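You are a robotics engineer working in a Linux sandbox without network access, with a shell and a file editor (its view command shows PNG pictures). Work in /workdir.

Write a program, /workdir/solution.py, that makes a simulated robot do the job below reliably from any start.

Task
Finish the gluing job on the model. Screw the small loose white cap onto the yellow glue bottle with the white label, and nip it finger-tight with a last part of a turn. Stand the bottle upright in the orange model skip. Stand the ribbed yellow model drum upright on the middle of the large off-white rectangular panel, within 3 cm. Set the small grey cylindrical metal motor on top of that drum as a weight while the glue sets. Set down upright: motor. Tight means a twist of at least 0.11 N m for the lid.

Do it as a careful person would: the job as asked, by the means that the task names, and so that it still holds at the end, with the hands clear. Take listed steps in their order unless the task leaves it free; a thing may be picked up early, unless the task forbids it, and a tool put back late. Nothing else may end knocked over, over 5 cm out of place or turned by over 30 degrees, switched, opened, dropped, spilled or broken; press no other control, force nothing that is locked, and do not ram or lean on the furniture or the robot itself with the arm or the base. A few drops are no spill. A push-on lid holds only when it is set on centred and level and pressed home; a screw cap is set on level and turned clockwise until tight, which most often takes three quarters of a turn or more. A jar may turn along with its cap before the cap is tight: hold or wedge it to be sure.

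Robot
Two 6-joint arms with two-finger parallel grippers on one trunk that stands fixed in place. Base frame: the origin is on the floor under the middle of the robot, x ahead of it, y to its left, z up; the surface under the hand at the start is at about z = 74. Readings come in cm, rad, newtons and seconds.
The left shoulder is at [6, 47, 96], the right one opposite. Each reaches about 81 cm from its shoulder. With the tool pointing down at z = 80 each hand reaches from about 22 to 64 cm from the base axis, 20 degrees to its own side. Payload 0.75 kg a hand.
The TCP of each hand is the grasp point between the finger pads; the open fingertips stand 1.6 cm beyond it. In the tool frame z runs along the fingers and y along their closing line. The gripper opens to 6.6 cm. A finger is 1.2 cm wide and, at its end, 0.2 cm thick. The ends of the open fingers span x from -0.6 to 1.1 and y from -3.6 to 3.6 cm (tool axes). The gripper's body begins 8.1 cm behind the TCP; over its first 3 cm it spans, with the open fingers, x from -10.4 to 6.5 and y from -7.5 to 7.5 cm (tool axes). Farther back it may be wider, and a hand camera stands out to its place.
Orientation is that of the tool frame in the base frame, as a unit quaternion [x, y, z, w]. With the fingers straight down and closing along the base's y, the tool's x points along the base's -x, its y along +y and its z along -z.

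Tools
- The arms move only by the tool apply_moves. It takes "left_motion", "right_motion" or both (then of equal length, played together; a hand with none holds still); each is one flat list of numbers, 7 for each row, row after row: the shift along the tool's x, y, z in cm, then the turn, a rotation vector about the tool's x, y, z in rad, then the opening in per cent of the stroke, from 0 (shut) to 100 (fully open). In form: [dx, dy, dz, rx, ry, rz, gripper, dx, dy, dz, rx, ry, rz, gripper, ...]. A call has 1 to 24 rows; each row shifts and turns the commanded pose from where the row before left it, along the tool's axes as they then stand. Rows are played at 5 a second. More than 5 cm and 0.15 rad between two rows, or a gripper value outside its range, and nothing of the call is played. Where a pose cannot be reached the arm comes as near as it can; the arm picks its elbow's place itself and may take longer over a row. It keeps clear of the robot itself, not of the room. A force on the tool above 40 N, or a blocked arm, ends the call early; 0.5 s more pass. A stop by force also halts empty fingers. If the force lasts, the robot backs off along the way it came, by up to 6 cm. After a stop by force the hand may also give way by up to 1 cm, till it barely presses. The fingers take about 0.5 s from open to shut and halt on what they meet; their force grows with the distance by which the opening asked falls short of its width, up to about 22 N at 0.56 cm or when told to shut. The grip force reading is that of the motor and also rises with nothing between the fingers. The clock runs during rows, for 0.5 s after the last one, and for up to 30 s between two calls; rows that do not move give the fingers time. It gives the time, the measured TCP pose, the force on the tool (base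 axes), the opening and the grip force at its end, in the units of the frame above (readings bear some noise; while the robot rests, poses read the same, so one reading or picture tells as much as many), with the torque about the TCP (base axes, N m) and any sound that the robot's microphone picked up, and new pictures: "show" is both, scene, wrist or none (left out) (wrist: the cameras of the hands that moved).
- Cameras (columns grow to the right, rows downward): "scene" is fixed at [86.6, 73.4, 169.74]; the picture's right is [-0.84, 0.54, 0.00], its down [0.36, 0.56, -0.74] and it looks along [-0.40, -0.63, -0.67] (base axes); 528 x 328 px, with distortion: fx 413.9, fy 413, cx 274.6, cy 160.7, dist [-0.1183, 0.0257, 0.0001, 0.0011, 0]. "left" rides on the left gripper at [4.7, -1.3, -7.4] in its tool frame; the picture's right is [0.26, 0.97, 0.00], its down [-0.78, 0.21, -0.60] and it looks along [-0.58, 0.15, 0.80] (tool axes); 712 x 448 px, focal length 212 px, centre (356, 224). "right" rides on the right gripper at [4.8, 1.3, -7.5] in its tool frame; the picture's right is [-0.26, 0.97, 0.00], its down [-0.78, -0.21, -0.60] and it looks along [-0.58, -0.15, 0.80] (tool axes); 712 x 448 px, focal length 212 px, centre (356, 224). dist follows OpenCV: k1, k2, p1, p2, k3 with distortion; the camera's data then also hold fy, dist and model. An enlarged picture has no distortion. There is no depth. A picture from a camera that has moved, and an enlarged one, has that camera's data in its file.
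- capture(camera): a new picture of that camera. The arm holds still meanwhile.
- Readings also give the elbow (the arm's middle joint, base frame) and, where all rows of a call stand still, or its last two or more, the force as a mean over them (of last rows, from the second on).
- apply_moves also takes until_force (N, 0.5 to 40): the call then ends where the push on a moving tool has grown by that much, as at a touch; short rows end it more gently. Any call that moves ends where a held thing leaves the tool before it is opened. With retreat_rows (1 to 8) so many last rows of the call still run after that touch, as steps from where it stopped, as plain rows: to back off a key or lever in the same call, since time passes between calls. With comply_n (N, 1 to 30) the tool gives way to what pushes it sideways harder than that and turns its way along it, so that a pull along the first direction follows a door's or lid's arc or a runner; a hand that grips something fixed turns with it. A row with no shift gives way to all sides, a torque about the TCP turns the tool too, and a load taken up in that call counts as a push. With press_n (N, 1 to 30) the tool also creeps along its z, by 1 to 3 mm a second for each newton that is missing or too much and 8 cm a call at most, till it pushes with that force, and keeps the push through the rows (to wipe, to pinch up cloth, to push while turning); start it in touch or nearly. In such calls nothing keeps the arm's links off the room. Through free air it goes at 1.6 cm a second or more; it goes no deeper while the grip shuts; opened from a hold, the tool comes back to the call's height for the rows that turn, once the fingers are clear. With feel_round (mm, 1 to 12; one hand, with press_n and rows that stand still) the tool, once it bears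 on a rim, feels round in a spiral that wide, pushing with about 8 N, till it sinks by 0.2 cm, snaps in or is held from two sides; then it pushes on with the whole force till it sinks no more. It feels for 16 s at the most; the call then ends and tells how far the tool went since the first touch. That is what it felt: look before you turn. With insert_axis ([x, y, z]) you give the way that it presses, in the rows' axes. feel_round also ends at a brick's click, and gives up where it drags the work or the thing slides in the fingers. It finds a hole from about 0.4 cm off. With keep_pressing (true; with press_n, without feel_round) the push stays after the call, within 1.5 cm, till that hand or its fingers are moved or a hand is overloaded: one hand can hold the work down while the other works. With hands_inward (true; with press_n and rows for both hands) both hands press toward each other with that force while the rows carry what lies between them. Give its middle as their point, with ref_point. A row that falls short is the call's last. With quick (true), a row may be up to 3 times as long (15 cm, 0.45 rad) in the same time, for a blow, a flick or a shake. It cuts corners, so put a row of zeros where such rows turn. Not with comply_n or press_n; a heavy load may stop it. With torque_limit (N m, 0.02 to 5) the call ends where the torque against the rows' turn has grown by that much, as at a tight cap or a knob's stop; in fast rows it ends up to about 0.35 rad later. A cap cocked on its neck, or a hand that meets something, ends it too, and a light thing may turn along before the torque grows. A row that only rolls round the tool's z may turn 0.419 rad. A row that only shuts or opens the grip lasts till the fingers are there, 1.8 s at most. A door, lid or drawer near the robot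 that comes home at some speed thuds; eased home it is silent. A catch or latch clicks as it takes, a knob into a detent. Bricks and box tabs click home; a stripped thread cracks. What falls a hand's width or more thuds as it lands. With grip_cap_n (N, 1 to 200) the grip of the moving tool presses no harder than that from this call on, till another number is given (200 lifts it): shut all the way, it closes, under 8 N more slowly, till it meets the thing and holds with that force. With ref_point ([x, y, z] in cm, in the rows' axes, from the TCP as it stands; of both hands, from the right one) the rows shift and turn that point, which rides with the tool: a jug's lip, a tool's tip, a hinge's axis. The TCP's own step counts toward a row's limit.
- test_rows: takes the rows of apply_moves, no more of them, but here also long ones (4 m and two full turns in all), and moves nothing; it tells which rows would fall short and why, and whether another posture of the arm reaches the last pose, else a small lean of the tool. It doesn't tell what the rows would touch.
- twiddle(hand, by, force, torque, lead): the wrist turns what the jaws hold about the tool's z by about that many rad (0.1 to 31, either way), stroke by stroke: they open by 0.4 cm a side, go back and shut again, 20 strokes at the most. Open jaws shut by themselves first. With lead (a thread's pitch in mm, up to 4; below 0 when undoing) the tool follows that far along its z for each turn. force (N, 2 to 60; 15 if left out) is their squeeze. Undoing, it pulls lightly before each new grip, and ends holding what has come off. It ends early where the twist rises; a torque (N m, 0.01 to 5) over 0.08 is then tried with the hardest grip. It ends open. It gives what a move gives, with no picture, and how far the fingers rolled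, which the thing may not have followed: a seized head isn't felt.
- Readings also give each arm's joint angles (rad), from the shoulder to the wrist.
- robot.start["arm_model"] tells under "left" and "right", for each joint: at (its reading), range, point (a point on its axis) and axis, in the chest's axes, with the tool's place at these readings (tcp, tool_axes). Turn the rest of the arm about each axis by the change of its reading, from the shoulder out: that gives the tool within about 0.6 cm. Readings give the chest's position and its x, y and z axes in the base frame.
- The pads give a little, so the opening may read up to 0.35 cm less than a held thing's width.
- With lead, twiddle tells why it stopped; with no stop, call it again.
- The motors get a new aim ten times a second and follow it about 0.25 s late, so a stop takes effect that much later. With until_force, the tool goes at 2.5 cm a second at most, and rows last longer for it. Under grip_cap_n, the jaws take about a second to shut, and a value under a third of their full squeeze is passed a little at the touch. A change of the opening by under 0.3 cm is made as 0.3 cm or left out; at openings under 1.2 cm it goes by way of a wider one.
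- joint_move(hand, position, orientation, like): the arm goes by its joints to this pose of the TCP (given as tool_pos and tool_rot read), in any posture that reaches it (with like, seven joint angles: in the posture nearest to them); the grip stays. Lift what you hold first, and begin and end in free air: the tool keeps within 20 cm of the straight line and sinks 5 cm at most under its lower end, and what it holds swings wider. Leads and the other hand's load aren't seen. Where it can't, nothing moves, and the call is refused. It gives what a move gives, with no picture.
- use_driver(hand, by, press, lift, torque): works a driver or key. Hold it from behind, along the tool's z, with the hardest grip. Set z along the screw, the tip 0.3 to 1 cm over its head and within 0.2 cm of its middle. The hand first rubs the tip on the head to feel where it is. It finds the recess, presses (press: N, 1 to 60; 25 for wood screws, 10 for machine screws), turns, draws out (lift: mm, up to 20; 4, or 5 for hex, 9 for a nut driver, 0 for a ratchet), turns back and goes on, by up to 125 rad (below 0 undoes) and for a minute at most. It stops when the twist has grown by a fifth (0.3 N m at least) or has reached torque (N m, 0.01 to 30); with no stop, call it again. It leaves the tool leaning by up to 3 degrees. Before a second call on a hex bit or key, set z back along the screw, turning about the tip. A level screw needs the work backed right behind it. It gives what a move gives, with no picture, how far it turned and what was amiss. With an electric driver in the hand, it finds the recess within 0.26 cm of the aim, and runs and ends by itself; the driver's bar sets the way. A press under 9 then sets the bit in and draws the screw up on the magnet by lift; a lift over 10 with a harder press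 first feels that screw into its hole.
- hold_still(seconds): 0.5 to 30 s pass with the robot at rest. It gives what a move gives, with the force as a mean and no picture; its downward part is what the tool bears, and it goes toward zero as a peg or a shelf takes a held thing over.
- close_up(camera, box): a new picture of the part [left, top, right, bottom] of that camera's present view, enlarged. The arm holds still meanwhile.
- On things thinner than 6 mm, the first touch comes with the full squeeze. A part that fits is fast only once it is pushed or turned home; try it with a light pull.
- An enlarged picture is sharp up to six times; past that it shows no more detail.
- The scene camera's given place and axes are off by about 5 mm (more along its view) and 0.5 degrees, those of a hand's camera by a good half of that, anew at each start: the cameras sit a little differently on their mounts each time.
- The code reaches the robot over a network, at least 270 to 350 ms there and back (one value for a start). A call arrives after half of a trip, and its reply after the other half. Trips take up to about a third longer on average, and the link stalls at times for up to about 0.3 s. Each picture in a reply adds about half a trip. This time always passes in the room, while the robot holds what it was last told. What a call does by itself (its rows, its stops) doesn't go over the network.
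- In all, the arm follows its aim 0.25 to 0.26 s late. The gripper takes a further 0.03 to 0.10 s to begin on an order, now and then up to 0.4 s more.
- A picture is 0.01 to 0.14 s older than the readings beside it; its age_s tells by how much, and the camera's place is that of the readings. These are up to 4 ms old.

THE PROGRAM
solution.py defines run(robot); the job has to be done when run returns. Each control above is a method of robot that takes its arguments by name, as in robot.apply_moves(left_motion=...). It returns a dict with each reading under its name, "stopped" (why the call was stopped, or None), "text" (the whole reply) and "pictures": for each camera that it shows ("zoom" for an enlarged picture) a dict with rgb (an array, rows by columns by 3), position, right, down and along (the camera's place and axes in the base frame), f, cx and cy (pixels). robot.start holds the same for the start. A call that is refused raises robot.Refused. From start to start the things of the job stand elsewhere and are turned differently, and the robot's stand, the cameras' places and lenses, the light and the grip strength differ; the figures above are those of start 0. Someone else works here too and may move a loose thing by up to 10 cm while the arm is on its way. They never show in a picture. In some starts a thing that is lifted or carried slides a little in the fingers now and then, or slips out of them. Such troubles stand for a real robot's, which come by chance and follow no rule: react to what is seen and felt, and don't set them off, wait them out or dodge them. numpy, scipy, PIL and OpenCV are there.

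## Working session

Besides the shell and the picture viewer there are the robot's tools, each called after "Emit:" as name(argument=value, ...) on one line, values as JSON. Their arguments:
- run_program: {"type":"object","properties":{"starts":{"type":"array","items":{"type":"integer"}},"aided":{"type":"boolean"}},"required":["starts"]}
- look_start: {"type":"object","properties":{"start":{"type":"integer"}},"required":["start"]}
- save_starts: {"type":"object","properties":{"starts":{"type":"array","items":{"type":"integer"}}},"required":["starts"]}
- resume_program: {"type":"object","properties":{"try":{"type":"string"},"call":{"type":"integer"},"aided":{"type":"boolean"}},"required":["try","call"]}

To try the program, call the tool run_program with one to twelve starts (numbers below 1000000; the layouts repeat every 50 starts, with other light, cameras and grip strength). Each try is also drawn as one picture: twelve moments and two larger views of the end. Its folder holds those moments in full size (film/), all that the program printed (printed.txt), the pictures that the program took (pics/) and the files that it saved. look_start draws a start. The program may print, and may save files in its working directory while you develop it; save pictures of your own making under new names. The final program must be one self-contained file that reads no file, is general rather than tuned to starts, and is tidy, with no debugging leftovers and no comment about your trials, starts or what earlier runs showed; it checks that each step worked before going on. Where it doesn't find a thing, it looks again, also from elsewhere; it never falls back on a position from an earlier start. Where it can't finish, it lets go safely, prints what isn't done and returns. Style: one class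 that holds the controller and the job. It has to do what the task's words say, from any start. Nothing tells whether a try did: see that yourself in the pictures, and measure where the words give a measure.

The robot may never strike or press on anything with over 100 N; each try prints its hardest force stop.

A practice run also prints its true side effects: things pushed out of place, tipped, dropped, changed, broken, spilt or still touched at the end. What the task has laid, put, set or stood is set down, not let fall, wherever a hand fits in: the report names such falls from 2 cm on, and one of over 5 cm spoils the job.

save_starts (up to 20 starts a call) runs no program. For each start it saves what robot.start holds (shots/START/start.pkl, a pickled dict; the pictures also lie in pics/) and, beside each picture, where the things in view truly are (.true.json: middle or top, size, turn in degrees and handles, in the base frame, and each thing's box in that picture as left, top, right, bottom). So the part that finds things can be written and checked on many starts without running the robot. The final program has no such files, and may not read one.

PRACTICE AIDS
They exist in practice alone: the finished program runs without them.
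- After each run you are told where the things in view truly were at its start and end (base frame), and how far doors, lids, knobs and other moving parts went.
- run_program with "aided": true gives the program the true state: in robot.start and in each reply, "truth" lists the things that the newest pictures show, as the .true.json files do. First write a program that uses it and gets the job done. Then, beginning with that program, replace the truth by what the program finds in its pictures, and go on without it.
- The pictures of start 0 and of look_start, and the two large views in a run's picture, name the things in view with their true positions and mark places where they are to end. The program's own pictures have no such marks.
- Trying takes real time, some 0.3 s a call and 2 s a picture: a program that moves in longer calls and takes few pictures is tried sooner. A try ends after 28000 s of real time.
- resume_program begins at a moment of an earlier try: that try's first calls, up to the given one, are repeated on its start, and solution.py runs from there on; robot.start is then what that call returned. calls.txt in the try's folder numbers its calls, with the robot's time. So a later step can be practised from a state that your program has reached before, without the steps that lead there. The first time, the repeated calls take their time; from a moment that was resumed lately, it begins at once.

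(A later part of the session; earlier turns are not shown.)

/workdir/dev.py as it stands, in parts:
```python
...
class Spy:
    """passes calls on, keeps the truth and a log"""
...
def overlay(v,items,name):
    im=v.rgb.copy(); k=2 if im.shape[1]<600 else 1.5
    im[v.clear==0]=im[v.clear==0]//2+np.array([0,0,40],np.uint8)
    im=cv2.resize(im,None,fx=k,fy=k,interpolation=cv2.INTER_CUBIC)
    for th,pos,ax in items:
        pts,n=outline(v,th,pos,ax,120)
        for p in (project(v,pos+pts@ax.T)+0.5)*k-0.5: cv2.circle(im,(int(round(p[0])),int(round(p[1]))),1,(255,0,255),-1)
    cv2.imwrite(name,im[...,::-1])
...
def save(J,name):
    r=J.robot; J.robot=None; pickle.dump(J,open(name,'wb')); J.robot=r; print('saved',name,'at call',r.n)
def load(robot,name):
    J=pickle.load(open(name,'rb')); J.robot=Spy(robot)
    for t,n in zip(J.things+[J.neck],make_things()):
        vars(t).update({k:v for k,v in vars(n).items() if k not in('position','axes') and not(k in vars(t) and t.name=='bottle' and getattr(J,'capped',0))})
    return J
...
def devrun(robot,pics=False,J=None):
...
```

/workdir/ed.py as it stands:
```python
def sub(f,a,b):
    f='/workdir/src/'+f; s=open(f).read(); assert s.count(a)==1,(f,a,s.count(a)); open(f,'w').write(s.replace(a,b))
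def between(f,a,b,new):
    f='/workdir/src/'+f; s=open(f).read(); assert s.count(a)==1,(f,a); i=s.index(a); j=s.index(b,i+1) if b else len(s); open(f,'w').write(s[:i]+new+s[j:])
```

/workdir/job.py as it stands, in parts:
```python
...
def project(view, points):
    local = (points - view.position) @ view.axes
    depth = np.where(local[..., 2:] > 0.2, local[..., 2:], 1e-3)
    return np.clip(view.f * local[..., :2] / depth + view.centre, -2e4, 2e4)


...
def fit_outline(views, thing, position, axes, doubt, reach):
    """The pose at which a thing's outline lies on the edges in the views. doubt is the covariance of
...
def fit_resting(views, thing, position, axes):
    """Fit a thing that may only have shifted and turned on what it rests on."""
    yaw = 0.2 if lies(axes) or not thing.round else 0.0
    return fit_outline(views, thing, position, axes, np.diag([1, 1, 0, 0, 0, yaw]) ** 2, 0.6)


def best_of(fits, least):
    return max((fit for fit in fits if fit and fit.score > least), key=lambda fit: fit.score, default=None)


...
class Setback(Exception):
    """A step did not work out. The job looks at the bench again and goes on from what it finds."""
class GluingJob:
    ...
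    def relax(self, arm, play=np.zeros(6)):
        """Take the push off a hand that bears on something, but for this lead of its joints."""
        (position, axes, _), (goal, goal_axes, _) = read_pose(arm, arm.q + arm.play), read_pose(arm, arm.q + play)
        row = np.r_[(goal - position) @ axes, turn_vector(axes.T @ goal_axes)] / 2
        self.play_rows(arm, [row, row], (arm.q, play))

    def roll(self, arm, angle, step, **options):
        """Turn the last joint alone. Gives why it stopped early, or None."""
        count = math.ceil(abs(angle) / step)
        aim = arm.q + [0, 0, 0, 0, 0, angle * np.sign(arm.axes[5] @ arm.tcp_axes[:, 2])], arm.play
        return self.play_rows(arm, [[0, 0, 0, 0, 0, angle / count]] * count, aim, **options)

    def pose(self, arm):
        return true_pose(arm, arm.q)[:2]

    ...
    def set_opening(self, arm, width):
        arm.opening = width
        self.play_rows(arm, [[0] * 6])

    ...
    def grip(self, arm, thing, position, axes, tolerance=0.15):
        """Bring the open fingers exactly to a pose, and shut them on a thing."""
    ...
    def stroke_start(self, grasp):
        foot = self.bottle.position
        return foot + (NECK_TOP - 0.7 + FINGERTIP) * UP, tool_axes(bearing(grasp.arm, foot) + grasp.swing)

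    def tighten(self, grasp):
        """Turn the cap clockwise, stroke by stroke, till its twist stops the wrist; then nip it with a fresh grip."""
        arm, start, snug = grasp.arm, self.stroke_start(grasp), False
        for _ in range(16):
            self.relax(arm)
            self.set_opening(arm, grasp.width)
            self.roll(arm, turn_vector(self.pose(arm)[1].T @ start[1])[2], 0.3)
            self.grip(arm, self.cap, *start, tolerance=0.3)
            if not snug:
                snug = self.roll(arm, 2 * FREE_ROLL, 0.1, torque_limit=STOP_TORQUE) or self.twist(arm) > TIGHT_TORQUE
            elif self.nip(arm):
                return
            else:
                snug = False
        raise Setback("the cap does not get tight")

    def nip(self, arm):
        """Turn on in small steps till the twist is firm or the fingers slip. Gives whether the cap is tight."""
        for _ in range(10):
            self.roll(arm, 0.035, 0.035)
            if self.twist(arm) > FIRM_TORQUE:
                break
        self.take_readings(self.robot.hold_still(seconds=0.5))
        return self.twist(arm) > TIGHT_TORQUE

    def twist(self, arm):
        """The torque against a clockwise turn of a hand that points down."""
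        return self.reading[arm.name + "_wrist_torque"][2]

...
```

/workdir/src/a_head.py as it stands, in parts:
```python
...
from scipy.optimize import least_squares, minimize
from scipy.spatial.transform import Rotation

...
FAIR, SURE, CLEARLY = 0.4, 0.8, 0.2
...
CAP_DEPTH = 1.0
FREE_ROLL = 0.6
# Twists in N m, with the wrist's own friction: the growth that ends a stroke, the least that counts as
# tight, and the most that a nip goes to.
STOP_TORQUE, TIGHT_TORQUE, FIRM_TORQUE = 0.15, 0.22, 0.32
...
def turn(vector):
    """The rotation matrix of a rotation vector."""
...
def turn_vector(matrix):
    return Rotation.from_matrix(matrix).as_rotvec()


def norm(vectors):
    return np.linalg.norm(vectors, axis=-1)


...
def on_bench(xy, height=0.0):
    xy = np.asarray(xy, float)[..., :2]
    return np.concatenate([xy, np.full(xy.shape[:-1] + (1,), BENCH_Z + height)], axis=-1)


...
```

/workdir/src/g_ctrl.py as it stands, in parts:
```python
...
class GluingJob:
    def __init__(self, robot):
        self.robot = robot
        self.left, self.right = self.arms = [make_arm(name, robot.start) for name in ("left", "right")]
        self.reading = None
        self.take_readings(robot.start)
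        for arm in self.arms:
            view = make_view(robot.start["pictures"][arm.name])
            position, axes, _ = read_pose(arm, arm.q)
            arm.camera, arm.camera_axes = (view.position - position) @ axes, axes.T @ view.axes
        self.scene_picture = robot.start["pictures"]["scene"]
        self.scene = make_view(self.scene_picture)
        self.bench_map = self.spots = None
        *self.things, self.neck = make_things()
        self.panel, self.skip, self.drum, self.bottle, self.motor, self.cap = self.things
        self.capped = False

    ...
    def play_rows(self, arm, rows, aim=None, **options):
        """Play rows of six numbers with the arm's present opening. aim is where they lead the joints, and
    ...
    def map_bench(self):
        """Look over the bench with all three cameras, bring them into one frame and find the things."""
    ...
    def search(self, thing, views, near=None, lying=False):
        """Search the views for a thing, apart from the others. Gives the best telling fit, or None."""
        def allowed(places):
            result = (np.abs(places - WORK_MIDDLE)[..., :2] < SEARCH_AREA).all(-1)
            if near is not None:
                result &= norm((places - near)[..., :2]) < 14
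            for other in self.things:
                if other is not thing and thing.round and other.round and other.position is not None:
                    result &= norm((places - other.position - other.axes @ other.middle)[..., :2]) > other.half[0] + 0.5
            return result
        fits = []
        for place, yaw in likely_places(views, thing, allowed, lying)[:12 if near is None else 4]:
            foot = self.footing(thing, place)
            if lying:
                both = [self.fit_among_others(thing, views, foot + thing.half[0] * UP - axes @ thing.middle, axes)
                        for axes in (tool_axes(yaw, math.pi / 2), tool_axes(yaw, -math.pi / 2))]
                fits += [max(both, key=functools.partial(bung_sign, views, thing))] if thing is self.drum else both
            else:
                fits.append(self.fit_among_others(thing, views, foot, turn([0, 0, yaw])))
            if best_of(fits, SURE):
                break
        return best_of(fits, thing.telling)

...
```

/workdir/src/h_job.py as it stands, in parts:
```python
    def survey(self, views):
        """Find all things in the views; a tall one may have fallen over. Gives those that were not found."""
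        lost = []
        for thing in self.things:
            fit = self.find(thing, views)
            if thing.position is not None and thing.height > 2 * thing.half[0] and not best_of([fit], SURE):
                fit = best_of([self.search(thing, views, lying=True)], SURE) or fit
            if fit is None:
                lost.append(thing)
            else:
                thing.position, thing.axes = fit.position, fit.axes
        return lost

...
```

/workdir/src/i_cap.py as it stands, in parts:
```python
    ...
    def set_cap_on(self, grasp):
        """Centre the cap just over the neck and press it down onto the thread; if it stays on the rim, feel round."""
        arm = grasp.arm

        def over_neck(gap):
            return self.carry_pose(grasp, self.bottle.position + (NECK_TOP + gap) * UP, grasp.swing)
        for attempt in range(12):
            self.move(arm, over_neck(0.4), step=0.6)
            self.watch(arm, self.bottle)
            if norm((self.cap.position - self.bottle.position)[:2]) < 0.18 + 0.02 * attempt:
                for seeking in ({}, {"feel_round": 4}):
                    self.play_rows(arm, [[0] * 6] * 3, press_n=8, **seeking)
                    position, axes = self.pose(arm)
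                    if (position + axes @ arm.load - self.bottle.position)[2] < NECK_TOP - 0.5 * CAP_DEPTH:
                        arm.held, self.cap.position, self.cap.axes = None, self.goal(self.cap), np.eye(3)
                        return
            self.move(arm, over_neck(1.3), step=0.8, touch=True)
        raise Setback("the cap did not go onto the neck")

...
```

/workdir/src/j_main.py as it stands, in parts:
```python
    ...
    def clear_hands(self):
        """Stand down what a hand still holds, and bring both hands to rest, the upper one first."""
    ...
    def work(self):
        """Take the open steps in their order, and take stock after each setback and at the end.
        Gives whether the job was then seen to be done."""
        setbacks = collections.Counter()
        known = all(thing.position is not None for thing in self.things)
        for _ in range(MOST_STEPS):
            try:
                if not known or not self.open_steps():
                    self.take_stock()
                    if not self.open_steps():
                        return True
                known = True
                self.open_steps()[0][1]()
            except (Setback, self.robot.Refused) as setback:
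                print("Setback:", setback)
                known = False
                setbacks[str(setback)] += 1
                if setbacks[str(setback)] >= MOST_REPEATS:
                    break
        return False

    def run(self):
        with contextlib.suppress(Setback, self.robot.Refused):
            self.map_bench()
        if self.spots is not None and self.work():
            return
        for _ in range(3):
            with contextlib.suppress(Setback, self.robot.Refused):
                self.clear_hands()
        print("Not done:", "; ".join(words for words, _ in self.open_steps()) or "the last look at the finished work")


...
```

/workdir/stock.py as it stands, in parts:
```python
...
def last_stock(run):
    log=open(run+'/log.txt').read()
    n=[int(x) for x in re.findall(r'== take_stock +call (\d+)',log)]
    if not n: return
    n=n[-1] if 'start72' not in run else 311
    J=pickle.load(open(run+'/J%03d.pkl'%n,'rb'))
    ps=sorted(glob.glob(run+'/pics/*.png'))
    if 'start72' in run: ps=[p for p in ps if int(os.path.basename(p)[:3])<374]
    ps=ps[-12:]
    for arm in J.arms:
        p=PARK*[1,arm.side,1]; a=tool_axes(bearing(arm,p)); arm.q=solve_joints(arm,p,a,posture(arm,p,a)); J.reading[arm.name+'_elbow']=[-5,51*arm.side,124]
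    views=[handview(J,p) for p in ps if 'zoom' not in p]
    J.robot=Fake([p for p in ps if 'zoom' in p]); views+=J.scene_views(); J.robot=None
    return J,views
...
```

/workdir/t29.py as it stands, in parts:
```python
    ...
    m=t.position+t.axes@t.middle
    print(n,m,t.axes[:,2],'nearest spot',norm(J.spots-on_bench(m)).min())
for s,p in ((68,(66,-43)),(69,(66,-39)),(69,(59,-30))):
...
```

```bash
cd /workdir && grep -h PRESS runs/049*/log.txt | cut -c1-330; cat > t31.py <<'E'
from stock import *
run='runs/049_start82'
for n in (231,252,272,297):
    try: J=pickle.load(open(run+'/J%03d.pkl'%n,'rb'))
    except Exception as e: continue
    t=J.bottle; m=t.position+t.axes@t.middle
    print(n,m,t.axes[:,2],'nearest spot',norm(J.spots-on_bench(m)).min())
J=pickle.load(open(run+'/J272.pkl','rb')); t=J.bottle
L=pickle.load(open(run+'/last272.pkl','rb')); views=L[-1][0][0]; ims=[]; c=t.position+t.axes@t.middle
print(len(views), fit_resting(views,t,t.position,t.axes).score)
for v in views:
    p=project(v,c); s=fit_outline([v],t,t.position,t.axes,np.zeros((6,6)),0.2).score
    if (p>0).all() and (p<v.size).all():
        overlay(v,[(t,t.position,t.axes)],'v/o.png'); im=cv2.imread('v/o.png'); k=im.shape[1]/v.size[0]; r=9*v.f/norm(v.position-c)*k
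        im=cv2.resize(cv2.getRectSubPix(im,(int(2*r),)*2,tuple(map(float,p*k))),(250,250)); cv2.putText(im,'%.2f'%s,(5,20),0,0.6,(0,255,0),2); ims.append(im)
ims+=[ims[0]*0]*(-len(ims)%4); cv2.imwrite('v/o.png',np.vstack([np.hstack(ims[i:i+4]) for i in range(0,len(ims),4)]))
E
ls runs/049_start82/*.pkl | tr '\n' ' '; python3 t31.py
```

```text
      call 144 PRESS None t 265.5 [[3.6, -4.6, 6.0], [0.2, -0.2, 0.4]] {'foot_top_z': [83.2, 84.8], 'tilt': 0} 
      call 82 PRESS None t 160.5 [[3.4, -5.4, 5.5], [-0.5, -1.0, 2.6]] {'foot_top_z': [83.4, 85.0], 'tilt': 1} 
      call 83 PRESS 4 t 178.1 [[-12.0, 22.4, 11.7], [-0.5, -2.8, 1.6]] {'foot_top_z': [82.8, 84.5], 'tilt': 1} the left tool went since the first touch: [0.11, -0.09, 0.0]
      call 110 PRESS None t 192.2 [[-1.4, 0.8, -1.1], [3.2, 2.0, 6.1]] {'foot_top_z': [83.3, 84.9], 'tilt': 0} 
      call 108 PRESS None t 204.1 [[5.2, -8.0, 13.6], [0.9, 0.0, 0.8]] {'foot_top_z': [83.8, 85.4], 'tilt': 1} 
      call 109 PRESS 4 t 211.8 [[0.3, -0.8, 0.8], [1.1, 0.3, 0.2]] {'foot_top_z': [82.8, 84.5], 'tilt': 1} the left tool went since the first touch: [-0.51, 0.39, -0.96] | stopped in row 3 (left hand): it sank and bears again, or is held from two sides; the commanded pose is now the measured one
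      call 141 PRESS None t 259.9 [[3.0, -4.8, 5.2], [-1.6, -1.9, 0.9]] {'foot_top_z': [83.2, 84.8], 'tilt': 0} 
      call 99 PRESS None t 181.5 [[0.1, 0.8, 1.1], [2.3, 4.2, 4.7]] {'foot_top_z': [83.3, 84.9], 'tilt': 0} 
      call 81 PRESS None t 153.0 [[-0.2, -0.3, 1.1], [4.6, 4.8, 6.3]] {'foot_top_z': [83.6, 85.2], 'tilt': 1} 
      call 82 PRESS 4 t 170.8 [[-0.3, 0.4, 1.2], [16.2, 13.9, 13.9]] {'foot_top_z': [82.8, 84.5], 'tilt': 1} the right tool went since the first touch: [-0.02, 0.03, -0.02]
      call 84 PRESS None t 170.9 [[2.3, -2.4, 4.6], [-1.1, 0.4, 0.5]] {'foot_top_z': [83.0, 84.6], 'tilt': 1} 
      call 110 PRESS None t 189.2 [[-0.1, 0.1, 0.5], [2.4, 5.9, 5.5]] {'foot_top_z': [83.3, 84.9], 'tilt': 1} 
      call 80 PRESS None t 161.6 [[0.7, -0.2, 0.1], [1.4, 2.2, 5.3]] {'foot_top_z': [83.1, 84.7], 'tilt': 0} 
runs/049_start82/J022.pkl runs/049_start82/J044.pkl runs/049_start82/J072.pkl runs/049_start82/J151.pkl runs/049_start82/J176.pkl runs/049_start82/J208.pkl runs/049_start82/J230.pkl runs/049_start82/J252.pkl runs/049_start82/J272.pkl runs/049_start82/J275.pkl runs/049_start82/J297.pkl runs/049_start82/J300.pkl runs/049_start82/J323.pkl runs/049_start82/J326.pkl runs/049_start82/J348.pkl runs/049_start82/last252.pkl runs/049_start82/last275.pkl runs/049_start82/last300.pkl runs/049_start82/last326.pkl runs/049_start82/last352.pkl 252 [ 65.83 -44.63  76.02] [-0.1 -1.  -0. ] nearest spot 20.251448738412375
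272 [ 65.93 -44.65  76.02] [-0.15 -0.99 -0.  ] nearest spot 20.341019439311705
297 [ 65.83 -44.67  76.02] [-0.18 -0.98 -0.  ] nearest spot 20.2731396763382Traceback (most recent call last):
  File "/workdir/t31.py", line 9, in <module>
    L=pickle.load(open(run+'/last272.pkl','rb')); views=L[-1][0][0]; ims=[]; c=t.position+t.axes@t.middle
                  ~~~~^^^^^^^^^^^^^^^^^^^^^^^^^
FileNotFoundError: [Errno 2] No such file or directory: 'runs/049_start82/last272.pkl'
```

View /workdir/v/o.png

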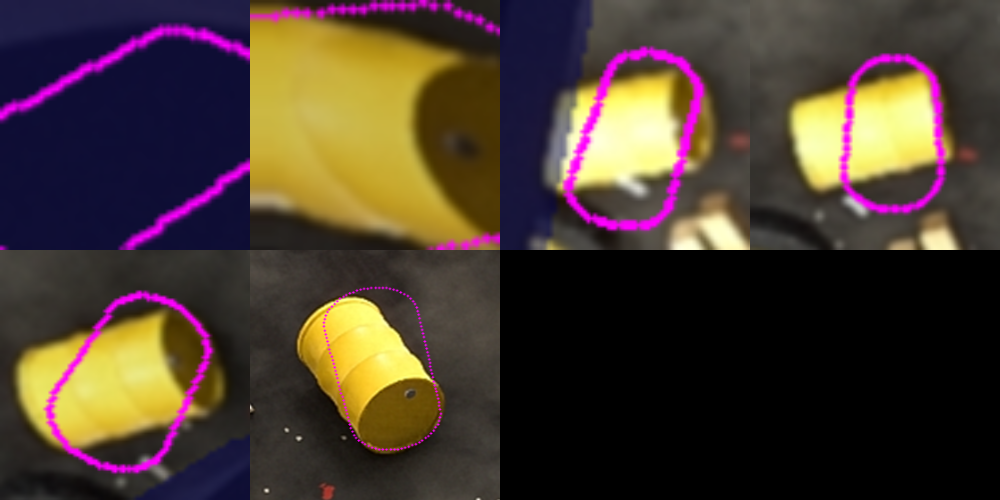

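```bash
cd /workdir && python3 - <<'E' && sh build.sh && python3 t30.py | cut -c1-150 | grep '\*.*lying [01]'
from ed import *
sub('h_job.py','''            if thing.position is not None and thing.height > 2 * thing.half[0] and not best_of([fit], SURE):
                fit = best_of([self.search(thing, views, lying=True)], SURE) or fit''','''            if thing.position is not None and thing.height > 2 * thing.half[0]:
                if fit is None or (fit.score < SURE and norm(fit.position - thing.position) > 1.5):
                    fit = best_of([fit, self.search(thing, views, lying=True)], FAIR)''')
sub('g_ctrl.py','''            if near is not None:
                result &= norm((places - near)[..., :2]) < 14
''','''            if near is not None:
                result &= norm((places - near)[..., :2]) < 14
            if lying:
                result &= KDTree(self.spots).query(places)[0] < 8
''')
sub('g_ctrl.py','''"""Search the views for a thing, apart from the others. Gives the best telling fit, or None."""''','''"""Search the views for a thing, apart from the others; for a lying one only on or near the bare bench.
        Gives the best telling fit, or None."""''')
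sub('a_head.py','''from scipy.spatial.transform import Rotation''','''from scipy.spatial import KDTree
from scipy.spatial.transform import Rotation''')
sub('i_cap.py','''                for seeking in ({}, {"feel_round": 4}):
                    self.play_rows(arm, [[0] * 6] * 3, press_n=8, **seeking)''','''                for push in ({"press_n": 8}, {"press_n": 12}, {"press_n": 8, "feel_round": 4}):
                    self.play_rows(arm, [[0] * 6] * 6, **push)''')
E
grep -n -B14 -A3 'held thing left' runs/049_start89/log.txt | cut -c1-200 | grep -v -E 'File|\^|Traceback|raise|self\.|try:' | head -70
```

```text
042_start1/l drum* up - lying 1.00 e1 spot 0.9 | bottle up 0.99 e1 lying - spot 0.8 | motor up 0.90 e1 lying - spot 5.9
042_start3/l drum* up - lying 1.00 e1 spot 0.2 | bottle up 0.97 e1 lying - spot 1.8 | motor up 0.92 e0 lying - spot 0.4
042_start5/l drum* up - lying 1.00 e0 spot 1.4 | bottle up 0.97 e0 lying - spot 1.9 | motor up 0.89 e0 lying - spot 0.8
043_start1/l drum* up - lying 0.98 e1 spot 0.7 | bottle up 0.99 e1 lying - spot 1.3 | motor up 0.90 e1 lying - spot 7.1
043_start8/l drum* up - lying 0.95 e0 spot 0.7 | bottle* up - lying - spot 37.4 | motor* up - lying 0.87 e0 spot 0.7
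046_start10/ drum* up - lying 1.00 e0 spot 1.0 | bottle* up - lying 0.98 e1 spot 0.8 | motor up 0.91 e0 lying - spot 2.2
046_start3/l drum up 1.00 e0 lying - spot 7.5 | bottle* up - lying 0.95 e1 spot 0.3 | motor* up - lying 0.95 e0 spot 0.8
046_start5/l drum* up - lying 1.00 e0 spot 0.5 | bottle up 0.97 e0 lying - spot 1.9 | motor* up - lying 0.93 e0 spot 0.3
046_start8/l drum up 0.97 e0 lying - spot 6.6 | bottle* up - lying 0.91 e1 spot 4.3 | motor* up - lying 0.90 e0 spot 0.9
158-== transfer motor   drum call 200 t 358.7
159-   motor l l10 c1.2 [ 28. -10.]>[39. 17.]
160-== pick_up motor  call 200 t 358.7
161-  look 41 call 204 left [ 27.53 -10.28  83.81] shift [-0.08 -0.08 -0.05] 0.2deg
162-    seen motor [ 27.66 -10.19  74.  ] d [ 0.01 -0.02] true [27.7, -10.4, 76.8]
163-  look 42 call 206 left [ 27.65 -10.17  79.22] shift [ 0.04  0.05 -0.03] 0.1deg
164-    seen motor [ 27.66 -10.21  74.  ] d [-0.   -0.02] true [27.7, -10.4, 76.8]
165-  look 43 call 210 left [ 27.7  -10.13  79.53] shift [ 0.   -0.13  0.2 ] 0.2deg
166-    load motor [ 1.1  -0.    4.33] d [ 0.11 -0.   -0.05] tilt [1.1  0.39] z 75.09 true [74.9, 80.7] 2 score 0.98 w 3.53 all [0.98, 0.98]
167-== carry   drum call 210 t 375.1
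168-      truth 211 drive motor [27.7, -10.0, 77.8] > [32.2, 0.8, 77.9] tilt 1
169-  look 44 call 212 left [32.25  0.81 79.64] shift [ 0.    0.11 -0.06] 0.1deg
170-    load motor [ 1.1  -0.    4.29] d [ 0.   -0.   -0.04] tilt [-0.22 -0.06] z 75.23 true [75.0, 80.7] 1 score 0.93 w 3.53 all [0.95, 0.93]
171-      truth 213 drive motor [32.3, 0.8, 77.9] > [34.9, 4.9, 76.8] tilt 0
172:      call 213 apply_moves STOP stopped in row 6 (left hand): the held thing left the tool; the commanded pose is now the measured one []
173:!! carry @213: the left arm stopped: stopped in row 6 (left hand): the held thing left the tool; the commanded pose is now the measured one
186:job.Setback: the left arm stopped: stopped in row 6 (left hand): the held thing left the tool; the commanded pose is now the measured one
187:Setback: the left arm stopped: stopped in row 6 (left hand): the held thing left the tool; the commanded pose is now the measured one
188-saved J213.pkl at call 213
189-== take_stock  call 213 t 382.9
190-  look 45 call 220 left [ 26.95   9.09 100.98] shift [-0.    0.03 -0.08] 0.3deg
--
196-saved J238.pkl at call 238
197-== deliver motor call 238 t 424.3
198-== transfer motor   drum call 238 t 424.3
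199-   motor l l0 c0.0 [35.  5.]>[40. 17.]
200-== pick_up motor  call 238 t 424.3
201-  look 51 call 241 left [34.98  5.06 83.84] shift [-0.05  0.06 -0.11] 0.2deg
202-    seen motor [34.86  5.13 74.  ] d [ 0.   -0.02] true [34.9, 4.9, 76.8]
203-  look 52 call 243 left [35.    4.99 79.25] shift [-0.03  0.   -0.  ] 0.1deg
204-    seen motor [34.84  5.14 74.  ] d [-0.02  0.01] true [34.9, 4.9, 76.8]
205-      truth 246 drive motor [34.9, 4.8, 76.8] > [34.8, 5.0, 78.2] tilt 1
206-  look 53 call 247 left [34.86  5.08 79.68] shift [ 0.04 -0.01  0.04] 0.1deg
207-    load motor [0.24 0.02 4.13] d [ 0.04  0.02 -0.08] tilt [ 0.02 -0.12] z 75.55 true [75.4, 81.1] 1 score 0.90 w 3.61 all [0.93, 0.9]
208-== carry   drum call 247 t 449.8
209-      truth 248 drive motor [34.8, 5.0, 78.3] > [34.2, 7.6, 76.8] tilt 0
210:      call 248 apply_moves STOP stopped in row 6 (left hand): the held thing left the tool; the commanded pose is now the measured one []
211:!! carry @248: the left arm stopped: stopped in row 6 (left hand): the held thing left the tool; the commanded pose is now the measured one
224:job.Setback: the left arm stopped: stopped in row 6 (left hand): the held thing left the tool; the commanded pose is now the measured one
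225:Setback: the left arm stopped: stopped in row 6 (left hand): the held thing left the tool; the commanded pose is now the measured one
226-saved J248.pkl at call 248
227-== take_stock  call 248 t 453.5
228-  look 54 call 255 left [ 27.07   9.13 101.3 ] shift [-0.12  0.02  0.02] 0.3deg
```

```bash
cd /workdir && for f in runs/0[34]*/log.txt; do awk -v f=$f '/^== pick_up/{th=$3} /^!!/ && /slid|slipped|held thing left/{print f, th, $0}' $f; done | cut -c1-150 | sed 's/runs.//; s/.log.txt//; s/the [a-z]* arm stopped: stopped in//'; ls -d runs/0[34]* | wc -l
```

```text
030_start11 motor !! carry @209:  row 5 (left hand): the held thing left the tool; the commanded pose is 
032_start15 motor !! carry @199: the motor has slipped out of the fingers
036_start26 bottle !! pick_up @146: the bottle has slid in the fingers
037_start35 bottle !! carry @35: the bottle has slid in the fingers
043_start1 motor !! carry @363:  row 7 (left hand): the held thing left the tool; the commanded pose is n
046_start5 bottle !! pick_up @198: the bottle has slid in the fingers
047_start62 bottle !! carry @34: the bottle has slid in the fingers
047_start62 motor !! carry @277:  row 8 (left hand): the held thing left the tool; the commanded pose is 
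047_start63 bottle !! carry @165: the bottle has slid in the fingers
047_start63 motor !! carry @280: the motor has slid in the fingers
047_start63 motor !! carry @283: the motor has slipped out of the fingers
049_start80 bottle !! carry @33: the bottle has slid in the fingers
049_start80 bottle !! carry @202: the bottle has slid in the fingers
049_start84 bottle !! pick_up @32: the bottle has slid in the fingers
049_start84 bottle !! carry @34:  row 4 (right hand): the held thing left the tool; the commanded pose i
049_start84 bottle !! pick_up @195: the bottle has slid in the fingers
049_start86 bottle !! pick_up @146: the bottle has slid in the fingers
049_start89 motor !! carry @213:  row 6 (left hand): the held thing left the tool; the commanded pose is 
049_start89 motor !! carry @248:  row 6 (left hand): the held thing left the tool; the commanded pose is 
110
```

```bash
cd /workdir && python3 - <<'E' && sh build.sh
from ed import *
between('i_cap.py','    def tighten(self, grasp):','    def nip(self, arm):','''    def regrip_cap(self, grasp, rolled=0.0):
        """Take the cap anew, with the hand rolled so far on from the start of a stroke."""
        arm, (position, axes) = grasp.arm, self.stroke_start(grasp)
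        axes = axes @ turn([0, 0, rolled])
        self.relax(arm)
        self.set_opening(arm, grasp.width)
        self.roll(arm, turn_vector(self.pose(arm)[1].T @ axes)[2], 0.3)
        self.grip(arm, self.cap, position, axes, tolerance=0.3)

    def tighten(self, grasp):
        """Turn the cap clockwise, stroke by stroke, till its twist stops the wrist; then nip it with a fresh grip.
        A cap that binds within the first strokes may be cocked, so it is backed off and started anew."""
        arm, strokes, snug = grasp.arm, 0, False
        for _ in range(20):
            self.regrip_cap(grasp)
            if not snug:
                snug = self.roll(arm, 2 * FREE_ROLL, 0.1, torque_limit=STOP_TORQUE) or self.twist(arm) > TIGHT_TORQUE
                strokes += 1
            elif not self.nip(arm):
                snug = False
            elif strokes >= LEAST_STROKES:
                return
            else:
                for _ in range(strokes + 1):
                    self.regrip_cap(grasp, 2 * FREE_ROLL)
                    self.roll(arm, -2 * FREE_ROLL, 0.1)
                strokes, snug = 0, False
        raise Setback("the cap does not get tight")

''')
sub('a_head.py','FREE_ROLL = 0.6\n','FREE_ROLL = 0.6\nLEAST_STROKES = 3\n')
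E
sed -n '/def regrip_cap/,/def twist/p' job.py; cat ed.py; grep -n '^ *def roll' -A6 job.py
cat > solution.py <<'E'
from dev import *
def run(robot):
    J=load(robot,'/workdir/runs/049_start82/J072.pkl')
    job.LEAST_STROKES=7
    n0=GluingJob.nip
    def nip(self,arm):
        r=n0(self,arm)
        if getattr(self,'nn',0): job.LEAST_STROKES=3
        self.nn=1; return r
    GluingJob.nip=nip
    devrun(robot,J=J)
E
```

```text
    def regrip_cap(self, grasp, rolled=0.0):
        """Take the cap anew, with the hand rolled so far on from the start of a stroke."""
        arm, (position, axes) = grasp.arm, self.stroke_start(grasp)
        axes = axes @ turn([0, 0, rolled])
        self.relax(arm)
        self.set_opening(arm, grasp.width)
        self.roll(arm, turn_vector(self.pose(arm)[1].T @ axes)[2], 0.3)
        self.grip(arm, self.cap, position, axes, tolerance=0.3)

    def tighten(self, grasp):
        """Turn the cap clockwise, stroke by stroke, till its twist stops the wrist; then nip it with a fresh grip.
        A cap that binds within the first strokes may be cocked, so it is backed off and started anew."""
        arm, strokes, snug = grasp.arm, 0, False
        for _ in range(20):
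            self.regrip_cap(grasp)
            if not snug:
                snug = self.roll(arm, 2 * FREE_ROLL, 0.1, torque_limit=STOP_TORQUE) or self.twist(arm) > TIGHT_TORQUE
                strokes += 1
            elif not self.nip(arm):
                snug = False
            elif strokes >= LEAST_STROKES:
                return
            else:
                for _ in range(strokes + 1):
                    self.regrip_cap(grasp, 2 * FREE_ROLL)
                    self.roll(arm, -2 * FREE_ROLL, 0.1)
                strokes, snug = 0, False
        raise Setback("the cap does not get tight")

    def nip(self, arm):
        """Turn on in small steps till the twist is firm or the fingers slip. Gives whether the cap is tight."""
        for _ in range(10):
            self.roll(arm, 0.035, 0.035)
            if self.twist(arm) > FIRM_TORQUE:
                break
        self.take_readings(self.robot.hold_still(seconds=0.5))
        return self.twist(arm) > TIGHT_TORQUE

    def twist(self, arm):
def sub(f,a,b):
    f='/workdir/src/'+f; s=open(f).read(); assert s.count(a)==1,(f,a,s.count(a)); open(f,'w').write(s.replace(a,b))
def between(f,a,b,new):
    f='/workdir/src/'+f; s=open(f).read(); assert s.count(a)==1,(f,a); i=s.index(a); j=s.index(b,i+1) if b else len(s); open(f,'w').write(s[:i]+new+s[j:])
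849:    def roll(self, arm, angle, step, **options):
850-        """Turn the last joint alone. Gives why it stopped early, or None."""
851-        count = math.ceil(abs(angle) / step)
852-        aim = arm.q + [0, 0, 0, 0, 0, angle * np.sign(arm.axes[5] @ arm.tcp_axes[:, 2])], arm.play
853-        return self.play_rows(arm, [[0, 0, 0, 0, 0, angle / count]] * count, aim, **options)
854-
855-    def pose(self, arm):
```

Emit:
resume_program(try="049_start82", call=72, aided=true)

```text
start 82: the program crashed; ended at 132 s after 0 calls; force stops 0; side effects: none; picture: runs/050_start82/film.png
truly, at the start (base frame, cm): glue bottle middle [44.2, -7.8, 78.9], turned -9.0 degrees; model skip middle [58.0, -19.5, 76.3], turned 0.0 degrees; yellow model drum middle [27.6, -13.1, 77.1], turned 118.0 degrees; spare floor panel middle [33.3, 16.1, 74.4], turned -147.0 degrees; drive motor middle [33.0, 2.2, 76.8], turned 111.0 degrees; lid middle [49.0, 2.0, 74.8], turned -90.0 degrees; model timber middle [63.5, -33.8, 74.7], turned -85.0 degrees; model timber middle [66.0, -27.5, 74.7], turned -104.0 degrees; spare wheel middle [57.0, -44.5, 75.1], turned -90.0 degrees; model timber middle [65.0, -36.0, 74.7], turned -86.0 degrees; cup of nuts middle [70.5, -18.5, 77.0], turned -90.0 degrees; yellow duster middle [67.3, -4.4, 74.0], its own corners [[57.3, 6.0, 74.1], [56.7, -13.8, 74.1], [76.6, -14.4, 74.2], [77.2, 5.3, 74.1]], 100% lying open
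truly, at the end (base frame, cm): glue bottle middle [44.4, -14.4, 78.9], turned -14.0 degrees; model skip middle [58.0, -19.5, 76.3], turned 0.0 degrees; yellow model drum middle [27.6, -13.1, 77.1], turned 118.0 degrees; spare floor panel middle [33.3, 16.1, 74.4], turned -147.0 degrees; drive motor middle [33.0, 2.2, 76.8], turned 111.0 degrees; lid middle [44.5, -26.5, 74.8], turned -110.0 degrees; stray screw middle [53.2, -25.7, 74.2], turned -106.0 degrees; stray screw middle [54.1, -38.1, 74.2], turned 20.0 degrees; model timber middle [63.5, -33.8, 74.7], turned -85.0 degrees; model timber middle [66.0, -27.5, 74.7], turned -104.0 degrees; spare wheel middle [57.0, -44.5, 75.1], turned -90.0 degrees; model timber middle [65.0, -36.0, 74.7], turned -86.0 degrees; cup of nuts middle [70.5, -18.5, 77.0], turned -90.0 degrees; model pallet middle [67.5, -45.5, 74.5], turned -99.0 degrees; green battery middle [58.0, -55.0, 75.0], turned -86.0 degrees; yellow duster middle [67.3, -4.4, 74.0], its own corners [[57.3, 6.0, 74.1], [56.7, -13.8, 74.1], [76.6, -14.4, 74.2], [77.2, 5.3, 74.1]], 100% lying open
truly, parts that move: far cab door turns from 0 (shut) to 80 (open) degrees: 0 at the start, 0 to 0 on the way, 0 at the end
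Traceback (most recent call last):
  File "solution.py", line 1, in <module>
    from dev import *
ModuleNotFoundError: No module named 'dev'
```

```bash
cd /workdir && cat sol_dev.py && sed -i '1i import sys; sys.path.insert(0,"/workdir")' solution.py && python3 - <<'E' && sh build.sh
from ed import *
sub('g_ctrl.py','count = math.ceil(abs(angle) / step)','count = max(1, math.ceil(abs(angle) / step))')
E
```

```text
import sys; sys.path.insert(0,'/workdir')
from dev import *
def run(robot): devrun(robot)
```

Emit:
resume_program(try="049_start82", call=72, aided=true)

```text
start 82: the program ran to its end; ended at 507 s after 231 calls; force stops 0; side effects: none; picture: runs/051_start82/film.png
truly, at the start (base frame, cm): glue bottle middle [44.2, -7.8, 78.9], turned -9.0 degrees; model skip middle [58.0, -19.5, 76.3], turned 0.0 degrees; yellow model drum middle [27.6, -13.1, 77.1], turned 118.0 degrees; spare floor panel middle [33.3, 16.1, 74.4], turned -147.0 degrees; drive motor middle [33.0, 2.2, 76.8], turned 111.0 degrees; lid middle [49.0, 2.0, 74.8], turned -90.0 degrees; model timber middle [63.5, -33.8, 74.7], turned -85.0 degrees; model timber middle [66.0, -27.5, 74.7], turned -104.0 degrees; spare wheel middle [57.0, -44.5, 75.1], turned -90.0 degrees; model timber middle [65.0, -36.0, 74.7], turned -86.0 degrees; cup of nuts middle [70.5, -18.5, 77.0], turned -90.0 degrees; yellow duster middle [67.3, -4.4, 74.0], its own corners [[57.3, 6.0, 74.1], [56.7, -13.8, 74.1], [76.6, -14.4, 74.2], [77.2, 5.3, 74.1]], 100% lying open
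truly, at the end (base frame, cm): glue bottle middle [57.7, -19.5, 79.3], turned -25.0 degrees; model skip middle [58.0, -19.5, 76.3], turned 0.0 degrees; yellow model drum middle [33.3, 15.9, 77.9], turned 155.0 degrees; spare floor panel middle [33.3, 16.1, 74.4], turned -147.0 degrees; drive motor middle [33.4, 15.9, 83.9], turned 121.0 degrees; near cab door middle [27.5, -74.5, 89.9], turned to 0.0 degrees (shut 0.0, open 80.0); stray screw middle [51.4, 34.3, 74.2], turned -111.0 degrees; far cab door middle [44.9, -74.5, 89.9], turned to 0.0 degrees (shut 0.0, open 80.0); spare wheel middle [57.0, -44.5, 75.1], turned -90.0 degrees; stray screw middle [53.2, -25.7, 74.2], turned -106.0 degrees; loading ramp middle [57.0, 47.7, 74.6], turned -90.0 degrees; lid middle [57.7, -19.5, 83.7], turned -58.0 degrees; truck front wheels middle [36.2, -76.5, 78.3], turned to -0.0 degrees (shut 0.0, open 360.0); model truck middle [36.2, -95.7, 88.5], turned -90.0 degrees; green battery middle [58.0, -55.0, 75.0], turned -86.0 degrees
truly, parts that move: near cab door turns from 0 (shut) to 80 (open) degrees: 0 at the start, 0 to 0 on the way, 0 at the end; truck front wheels turns from 0 (shut) to 360 (open) degrees: -0 at the start, -0 to -0 on the way, -0 at the end; far cab door turns from 0 (shut) to 80 (open) degrees: 0 at the start, 0 to 0 on the way, 0 at the end
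set_cap_on@42 | tighten@130 cap-238 bottle-2 T0.49 | bottle r l10 c0.5 [ 44. -14.]>[ 57. -19.] | drum l l20 c2.0 [ 27. -13.]>[33. 17.] | motor l l0 c0.0 [33.  3.]>[33. 16.] | take_stock@231
open: []
```

```bash
cd /workdir && grep -E 'roll|PRESS|STOP|truth.*lid|!!' runs/051_start82/log.txt | cut -c1-200 | head -70
```

```text
      truth 30 lid [44.4, -26.5, 74.8] > [44.4, -26.5, 76.7] tilt 0
      truth 32 lid [44.4, -26.5, 76.8] > [44.2, -17.9, 87.0] tilt 1
      truth 34 lid [44.2, -17.9, 87.0] > [44.4, -14.4, 88.9] tilt 0
      truth 36 lid [44.4, -14.4, 89.0] > [44.8, -14.2, 85.3] tilt 1
      truth 38 lid [44.8, -14.2, 85.1] > [44.4, -14.3, 86.2] tilt 0
      truth 39 lid [44.4, -14.3, 86.2] > [44.4, -14.2, 85.1] tilt 0
      call 41 PRESS None t 196.4 [[0.6, -1.2, 0.3], [3.7, 2.8, 13.4]] {'foot_top_z': [83.8, 85.4], 'tilt': 1} 
      call 42 PRESS None t 198.4 [[2.0, -1.0, 0.0], [5.8, 4.9, 12.2]] {'foot_top_z': [82.8, 84.5], 'tilt': 0} 
    roll 1.20  T 0.1 [-68.   0.] q6 2.35 grip 27.2 tip [0.2  0.01 9.  ]
    roll 1.20  T 0.01 [-136.    0.] q6 2.35 grip 27.1 tip [ 0.05 -0.07  9.01]
    roll 1.20  T 0.0 [-204.    0.] q6 2.35 grip 26.9 tip [ 0.01 -0.05  8.91]
      call 63 apply_moves STOP stopped in row 12 (right hand): the torque grew by the amount asked; the commanded pose is now the measured one []
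    roll 1.20 stop T -0.08 [-269.    0.] q6 2.32 grip 27.2 tip [-0.05 -0.01  8.85]
    roll 0.04  T 0.36 [-269.    0.] q6 1.17 grip 27.0 tip [-0.04 -0.06  8.95]
    roll 1.20  T -0.01 [-269.    0.] q6 2.36 grip 0.1 tip [-0.05 -0.02  9.01]
    roll 1.20  T 0.04 [-200.   -1.] q6 2.36 grip 0.0 tip [ 0.   -0.06  9.19]
    roll 1.19  T 0.03 [-133.   -1.] q6 2.36 grip 0.1 tip [-0.02 -0.05  9.35]
    roll 1.19  T 0.02 [-64.  -2.] q6 2.35 grip 0.1 tip [-0.05 -0.07  9.52]
    roll 1.20  T 0.0 [ 5. -2.] q6 2.35 grip 0.0 tip [ 0.05 -0.16  9.26]
    roll 0.00  T -0.01 [74. -2.] q6 1.16 grip 0.2 tip [ 0.06 -0.02  9.33]
    roll 1.20  T 0.09 [ 6. -2.] q6 2.35 grip 27.3 tip [ 0.13 -0.04  9.4 ]
    roll 1.20  T 0.01 [-62.  -2.] q6 2.35 grip 26.9 tip [-0.04 -0.12  9.12]
    roll 1.20  T -0.01 [-130.   -2.] q6 2.35 grip 26.8 tip [-0.06 -0.17  9.13]
    roll 1.20  T 0.03 [-198.   -2.] q6 2.36 grip 26.7 tip [-0.14 -0.18  9.11]
      call 123 apply_moves STOP stopped in row 8 (right hand): the torque grew by the amount asked; the commanded pose is now the measured one []
    roll 1.20 stop T -0.19 [-237.   -2.] q6 1.88 grip 26.9 tip [0.11 0.05 9.04]
    roll 0.04  T 0.24 [-238.   -2.] q6 1.17 grip 27.2 tip [0.15 0.09 9.14]
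    roll 0.04  T 0.54 [-238.   -2.] q6 1.19 grip 26.9 tip [0.1  0.05 9.16]
      truth 150 lid [44.5, -14.3, 83.3] > [44.8, -14.1, 85.3] tilt 0
      truth 152 lid [44.8, -14.1, 85.4] > [52.4, -18.9, 90.0] tilt 1
      truth 154 lid [52.4, -18.8, 90.1] > [57.7, -19.6, 90.5] tilt 0
      truth 156 lid [57.8, -19.6, 90.5] > [57.7, -19.4, 84.3] tilt 0
```

```bash
cd /workdir && cp sol_dev.py solution.py && rm -rf src_bak3 && cp -r src src_bak3 && python3 - <<'E' && sh build.sh && python3 -c "import job"
from ed import *
sub('g_ctrl.py','''        self.robot = robot
''','''        self.robot = robot
        self.troubles = (Setback, robot.Refused, np.linalg.LinAlgError)
''')
sub('j_main.py','''except (Setback, self.robot.Refused) as setback:''','''except self.troubles as setback:''')
sub('j_main.py','''        with contextlib.suppress(Setback, self.robot.Refused):
            self.map_bench()''','''        with contextlib.suppress(*self.troubles):
            self.map_bench()''')
sub('j_main.py','''            with contextlib.suppress(Setback, self.robot.Refused):
                self.clear_hands()''','''            with contextlib.suppress(*self.troubles):
                self.clear_hands()''')
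s=open('dev.py').read()
s=s.replace("r=J.robot; J.robot=None; pickle.dump(J,open(name,'wb')); J.robot=r;","r,t=J.robot,J.troubles; J.robot=J.troubles=None; pickle.dump(J,open(name,'wb')); J.robot,J.troubles=r,t;")
s=s.replace("J=pickle.load(open(name,'rb')); J.robot=Spy(robot)","J=pickle.load(open(name,'rb')); J.robot=Spy(robot); J.troubles=(Setback,robot.Refused)")
open('dev.py','w').write(s)
E
```

```text
(no output)
```

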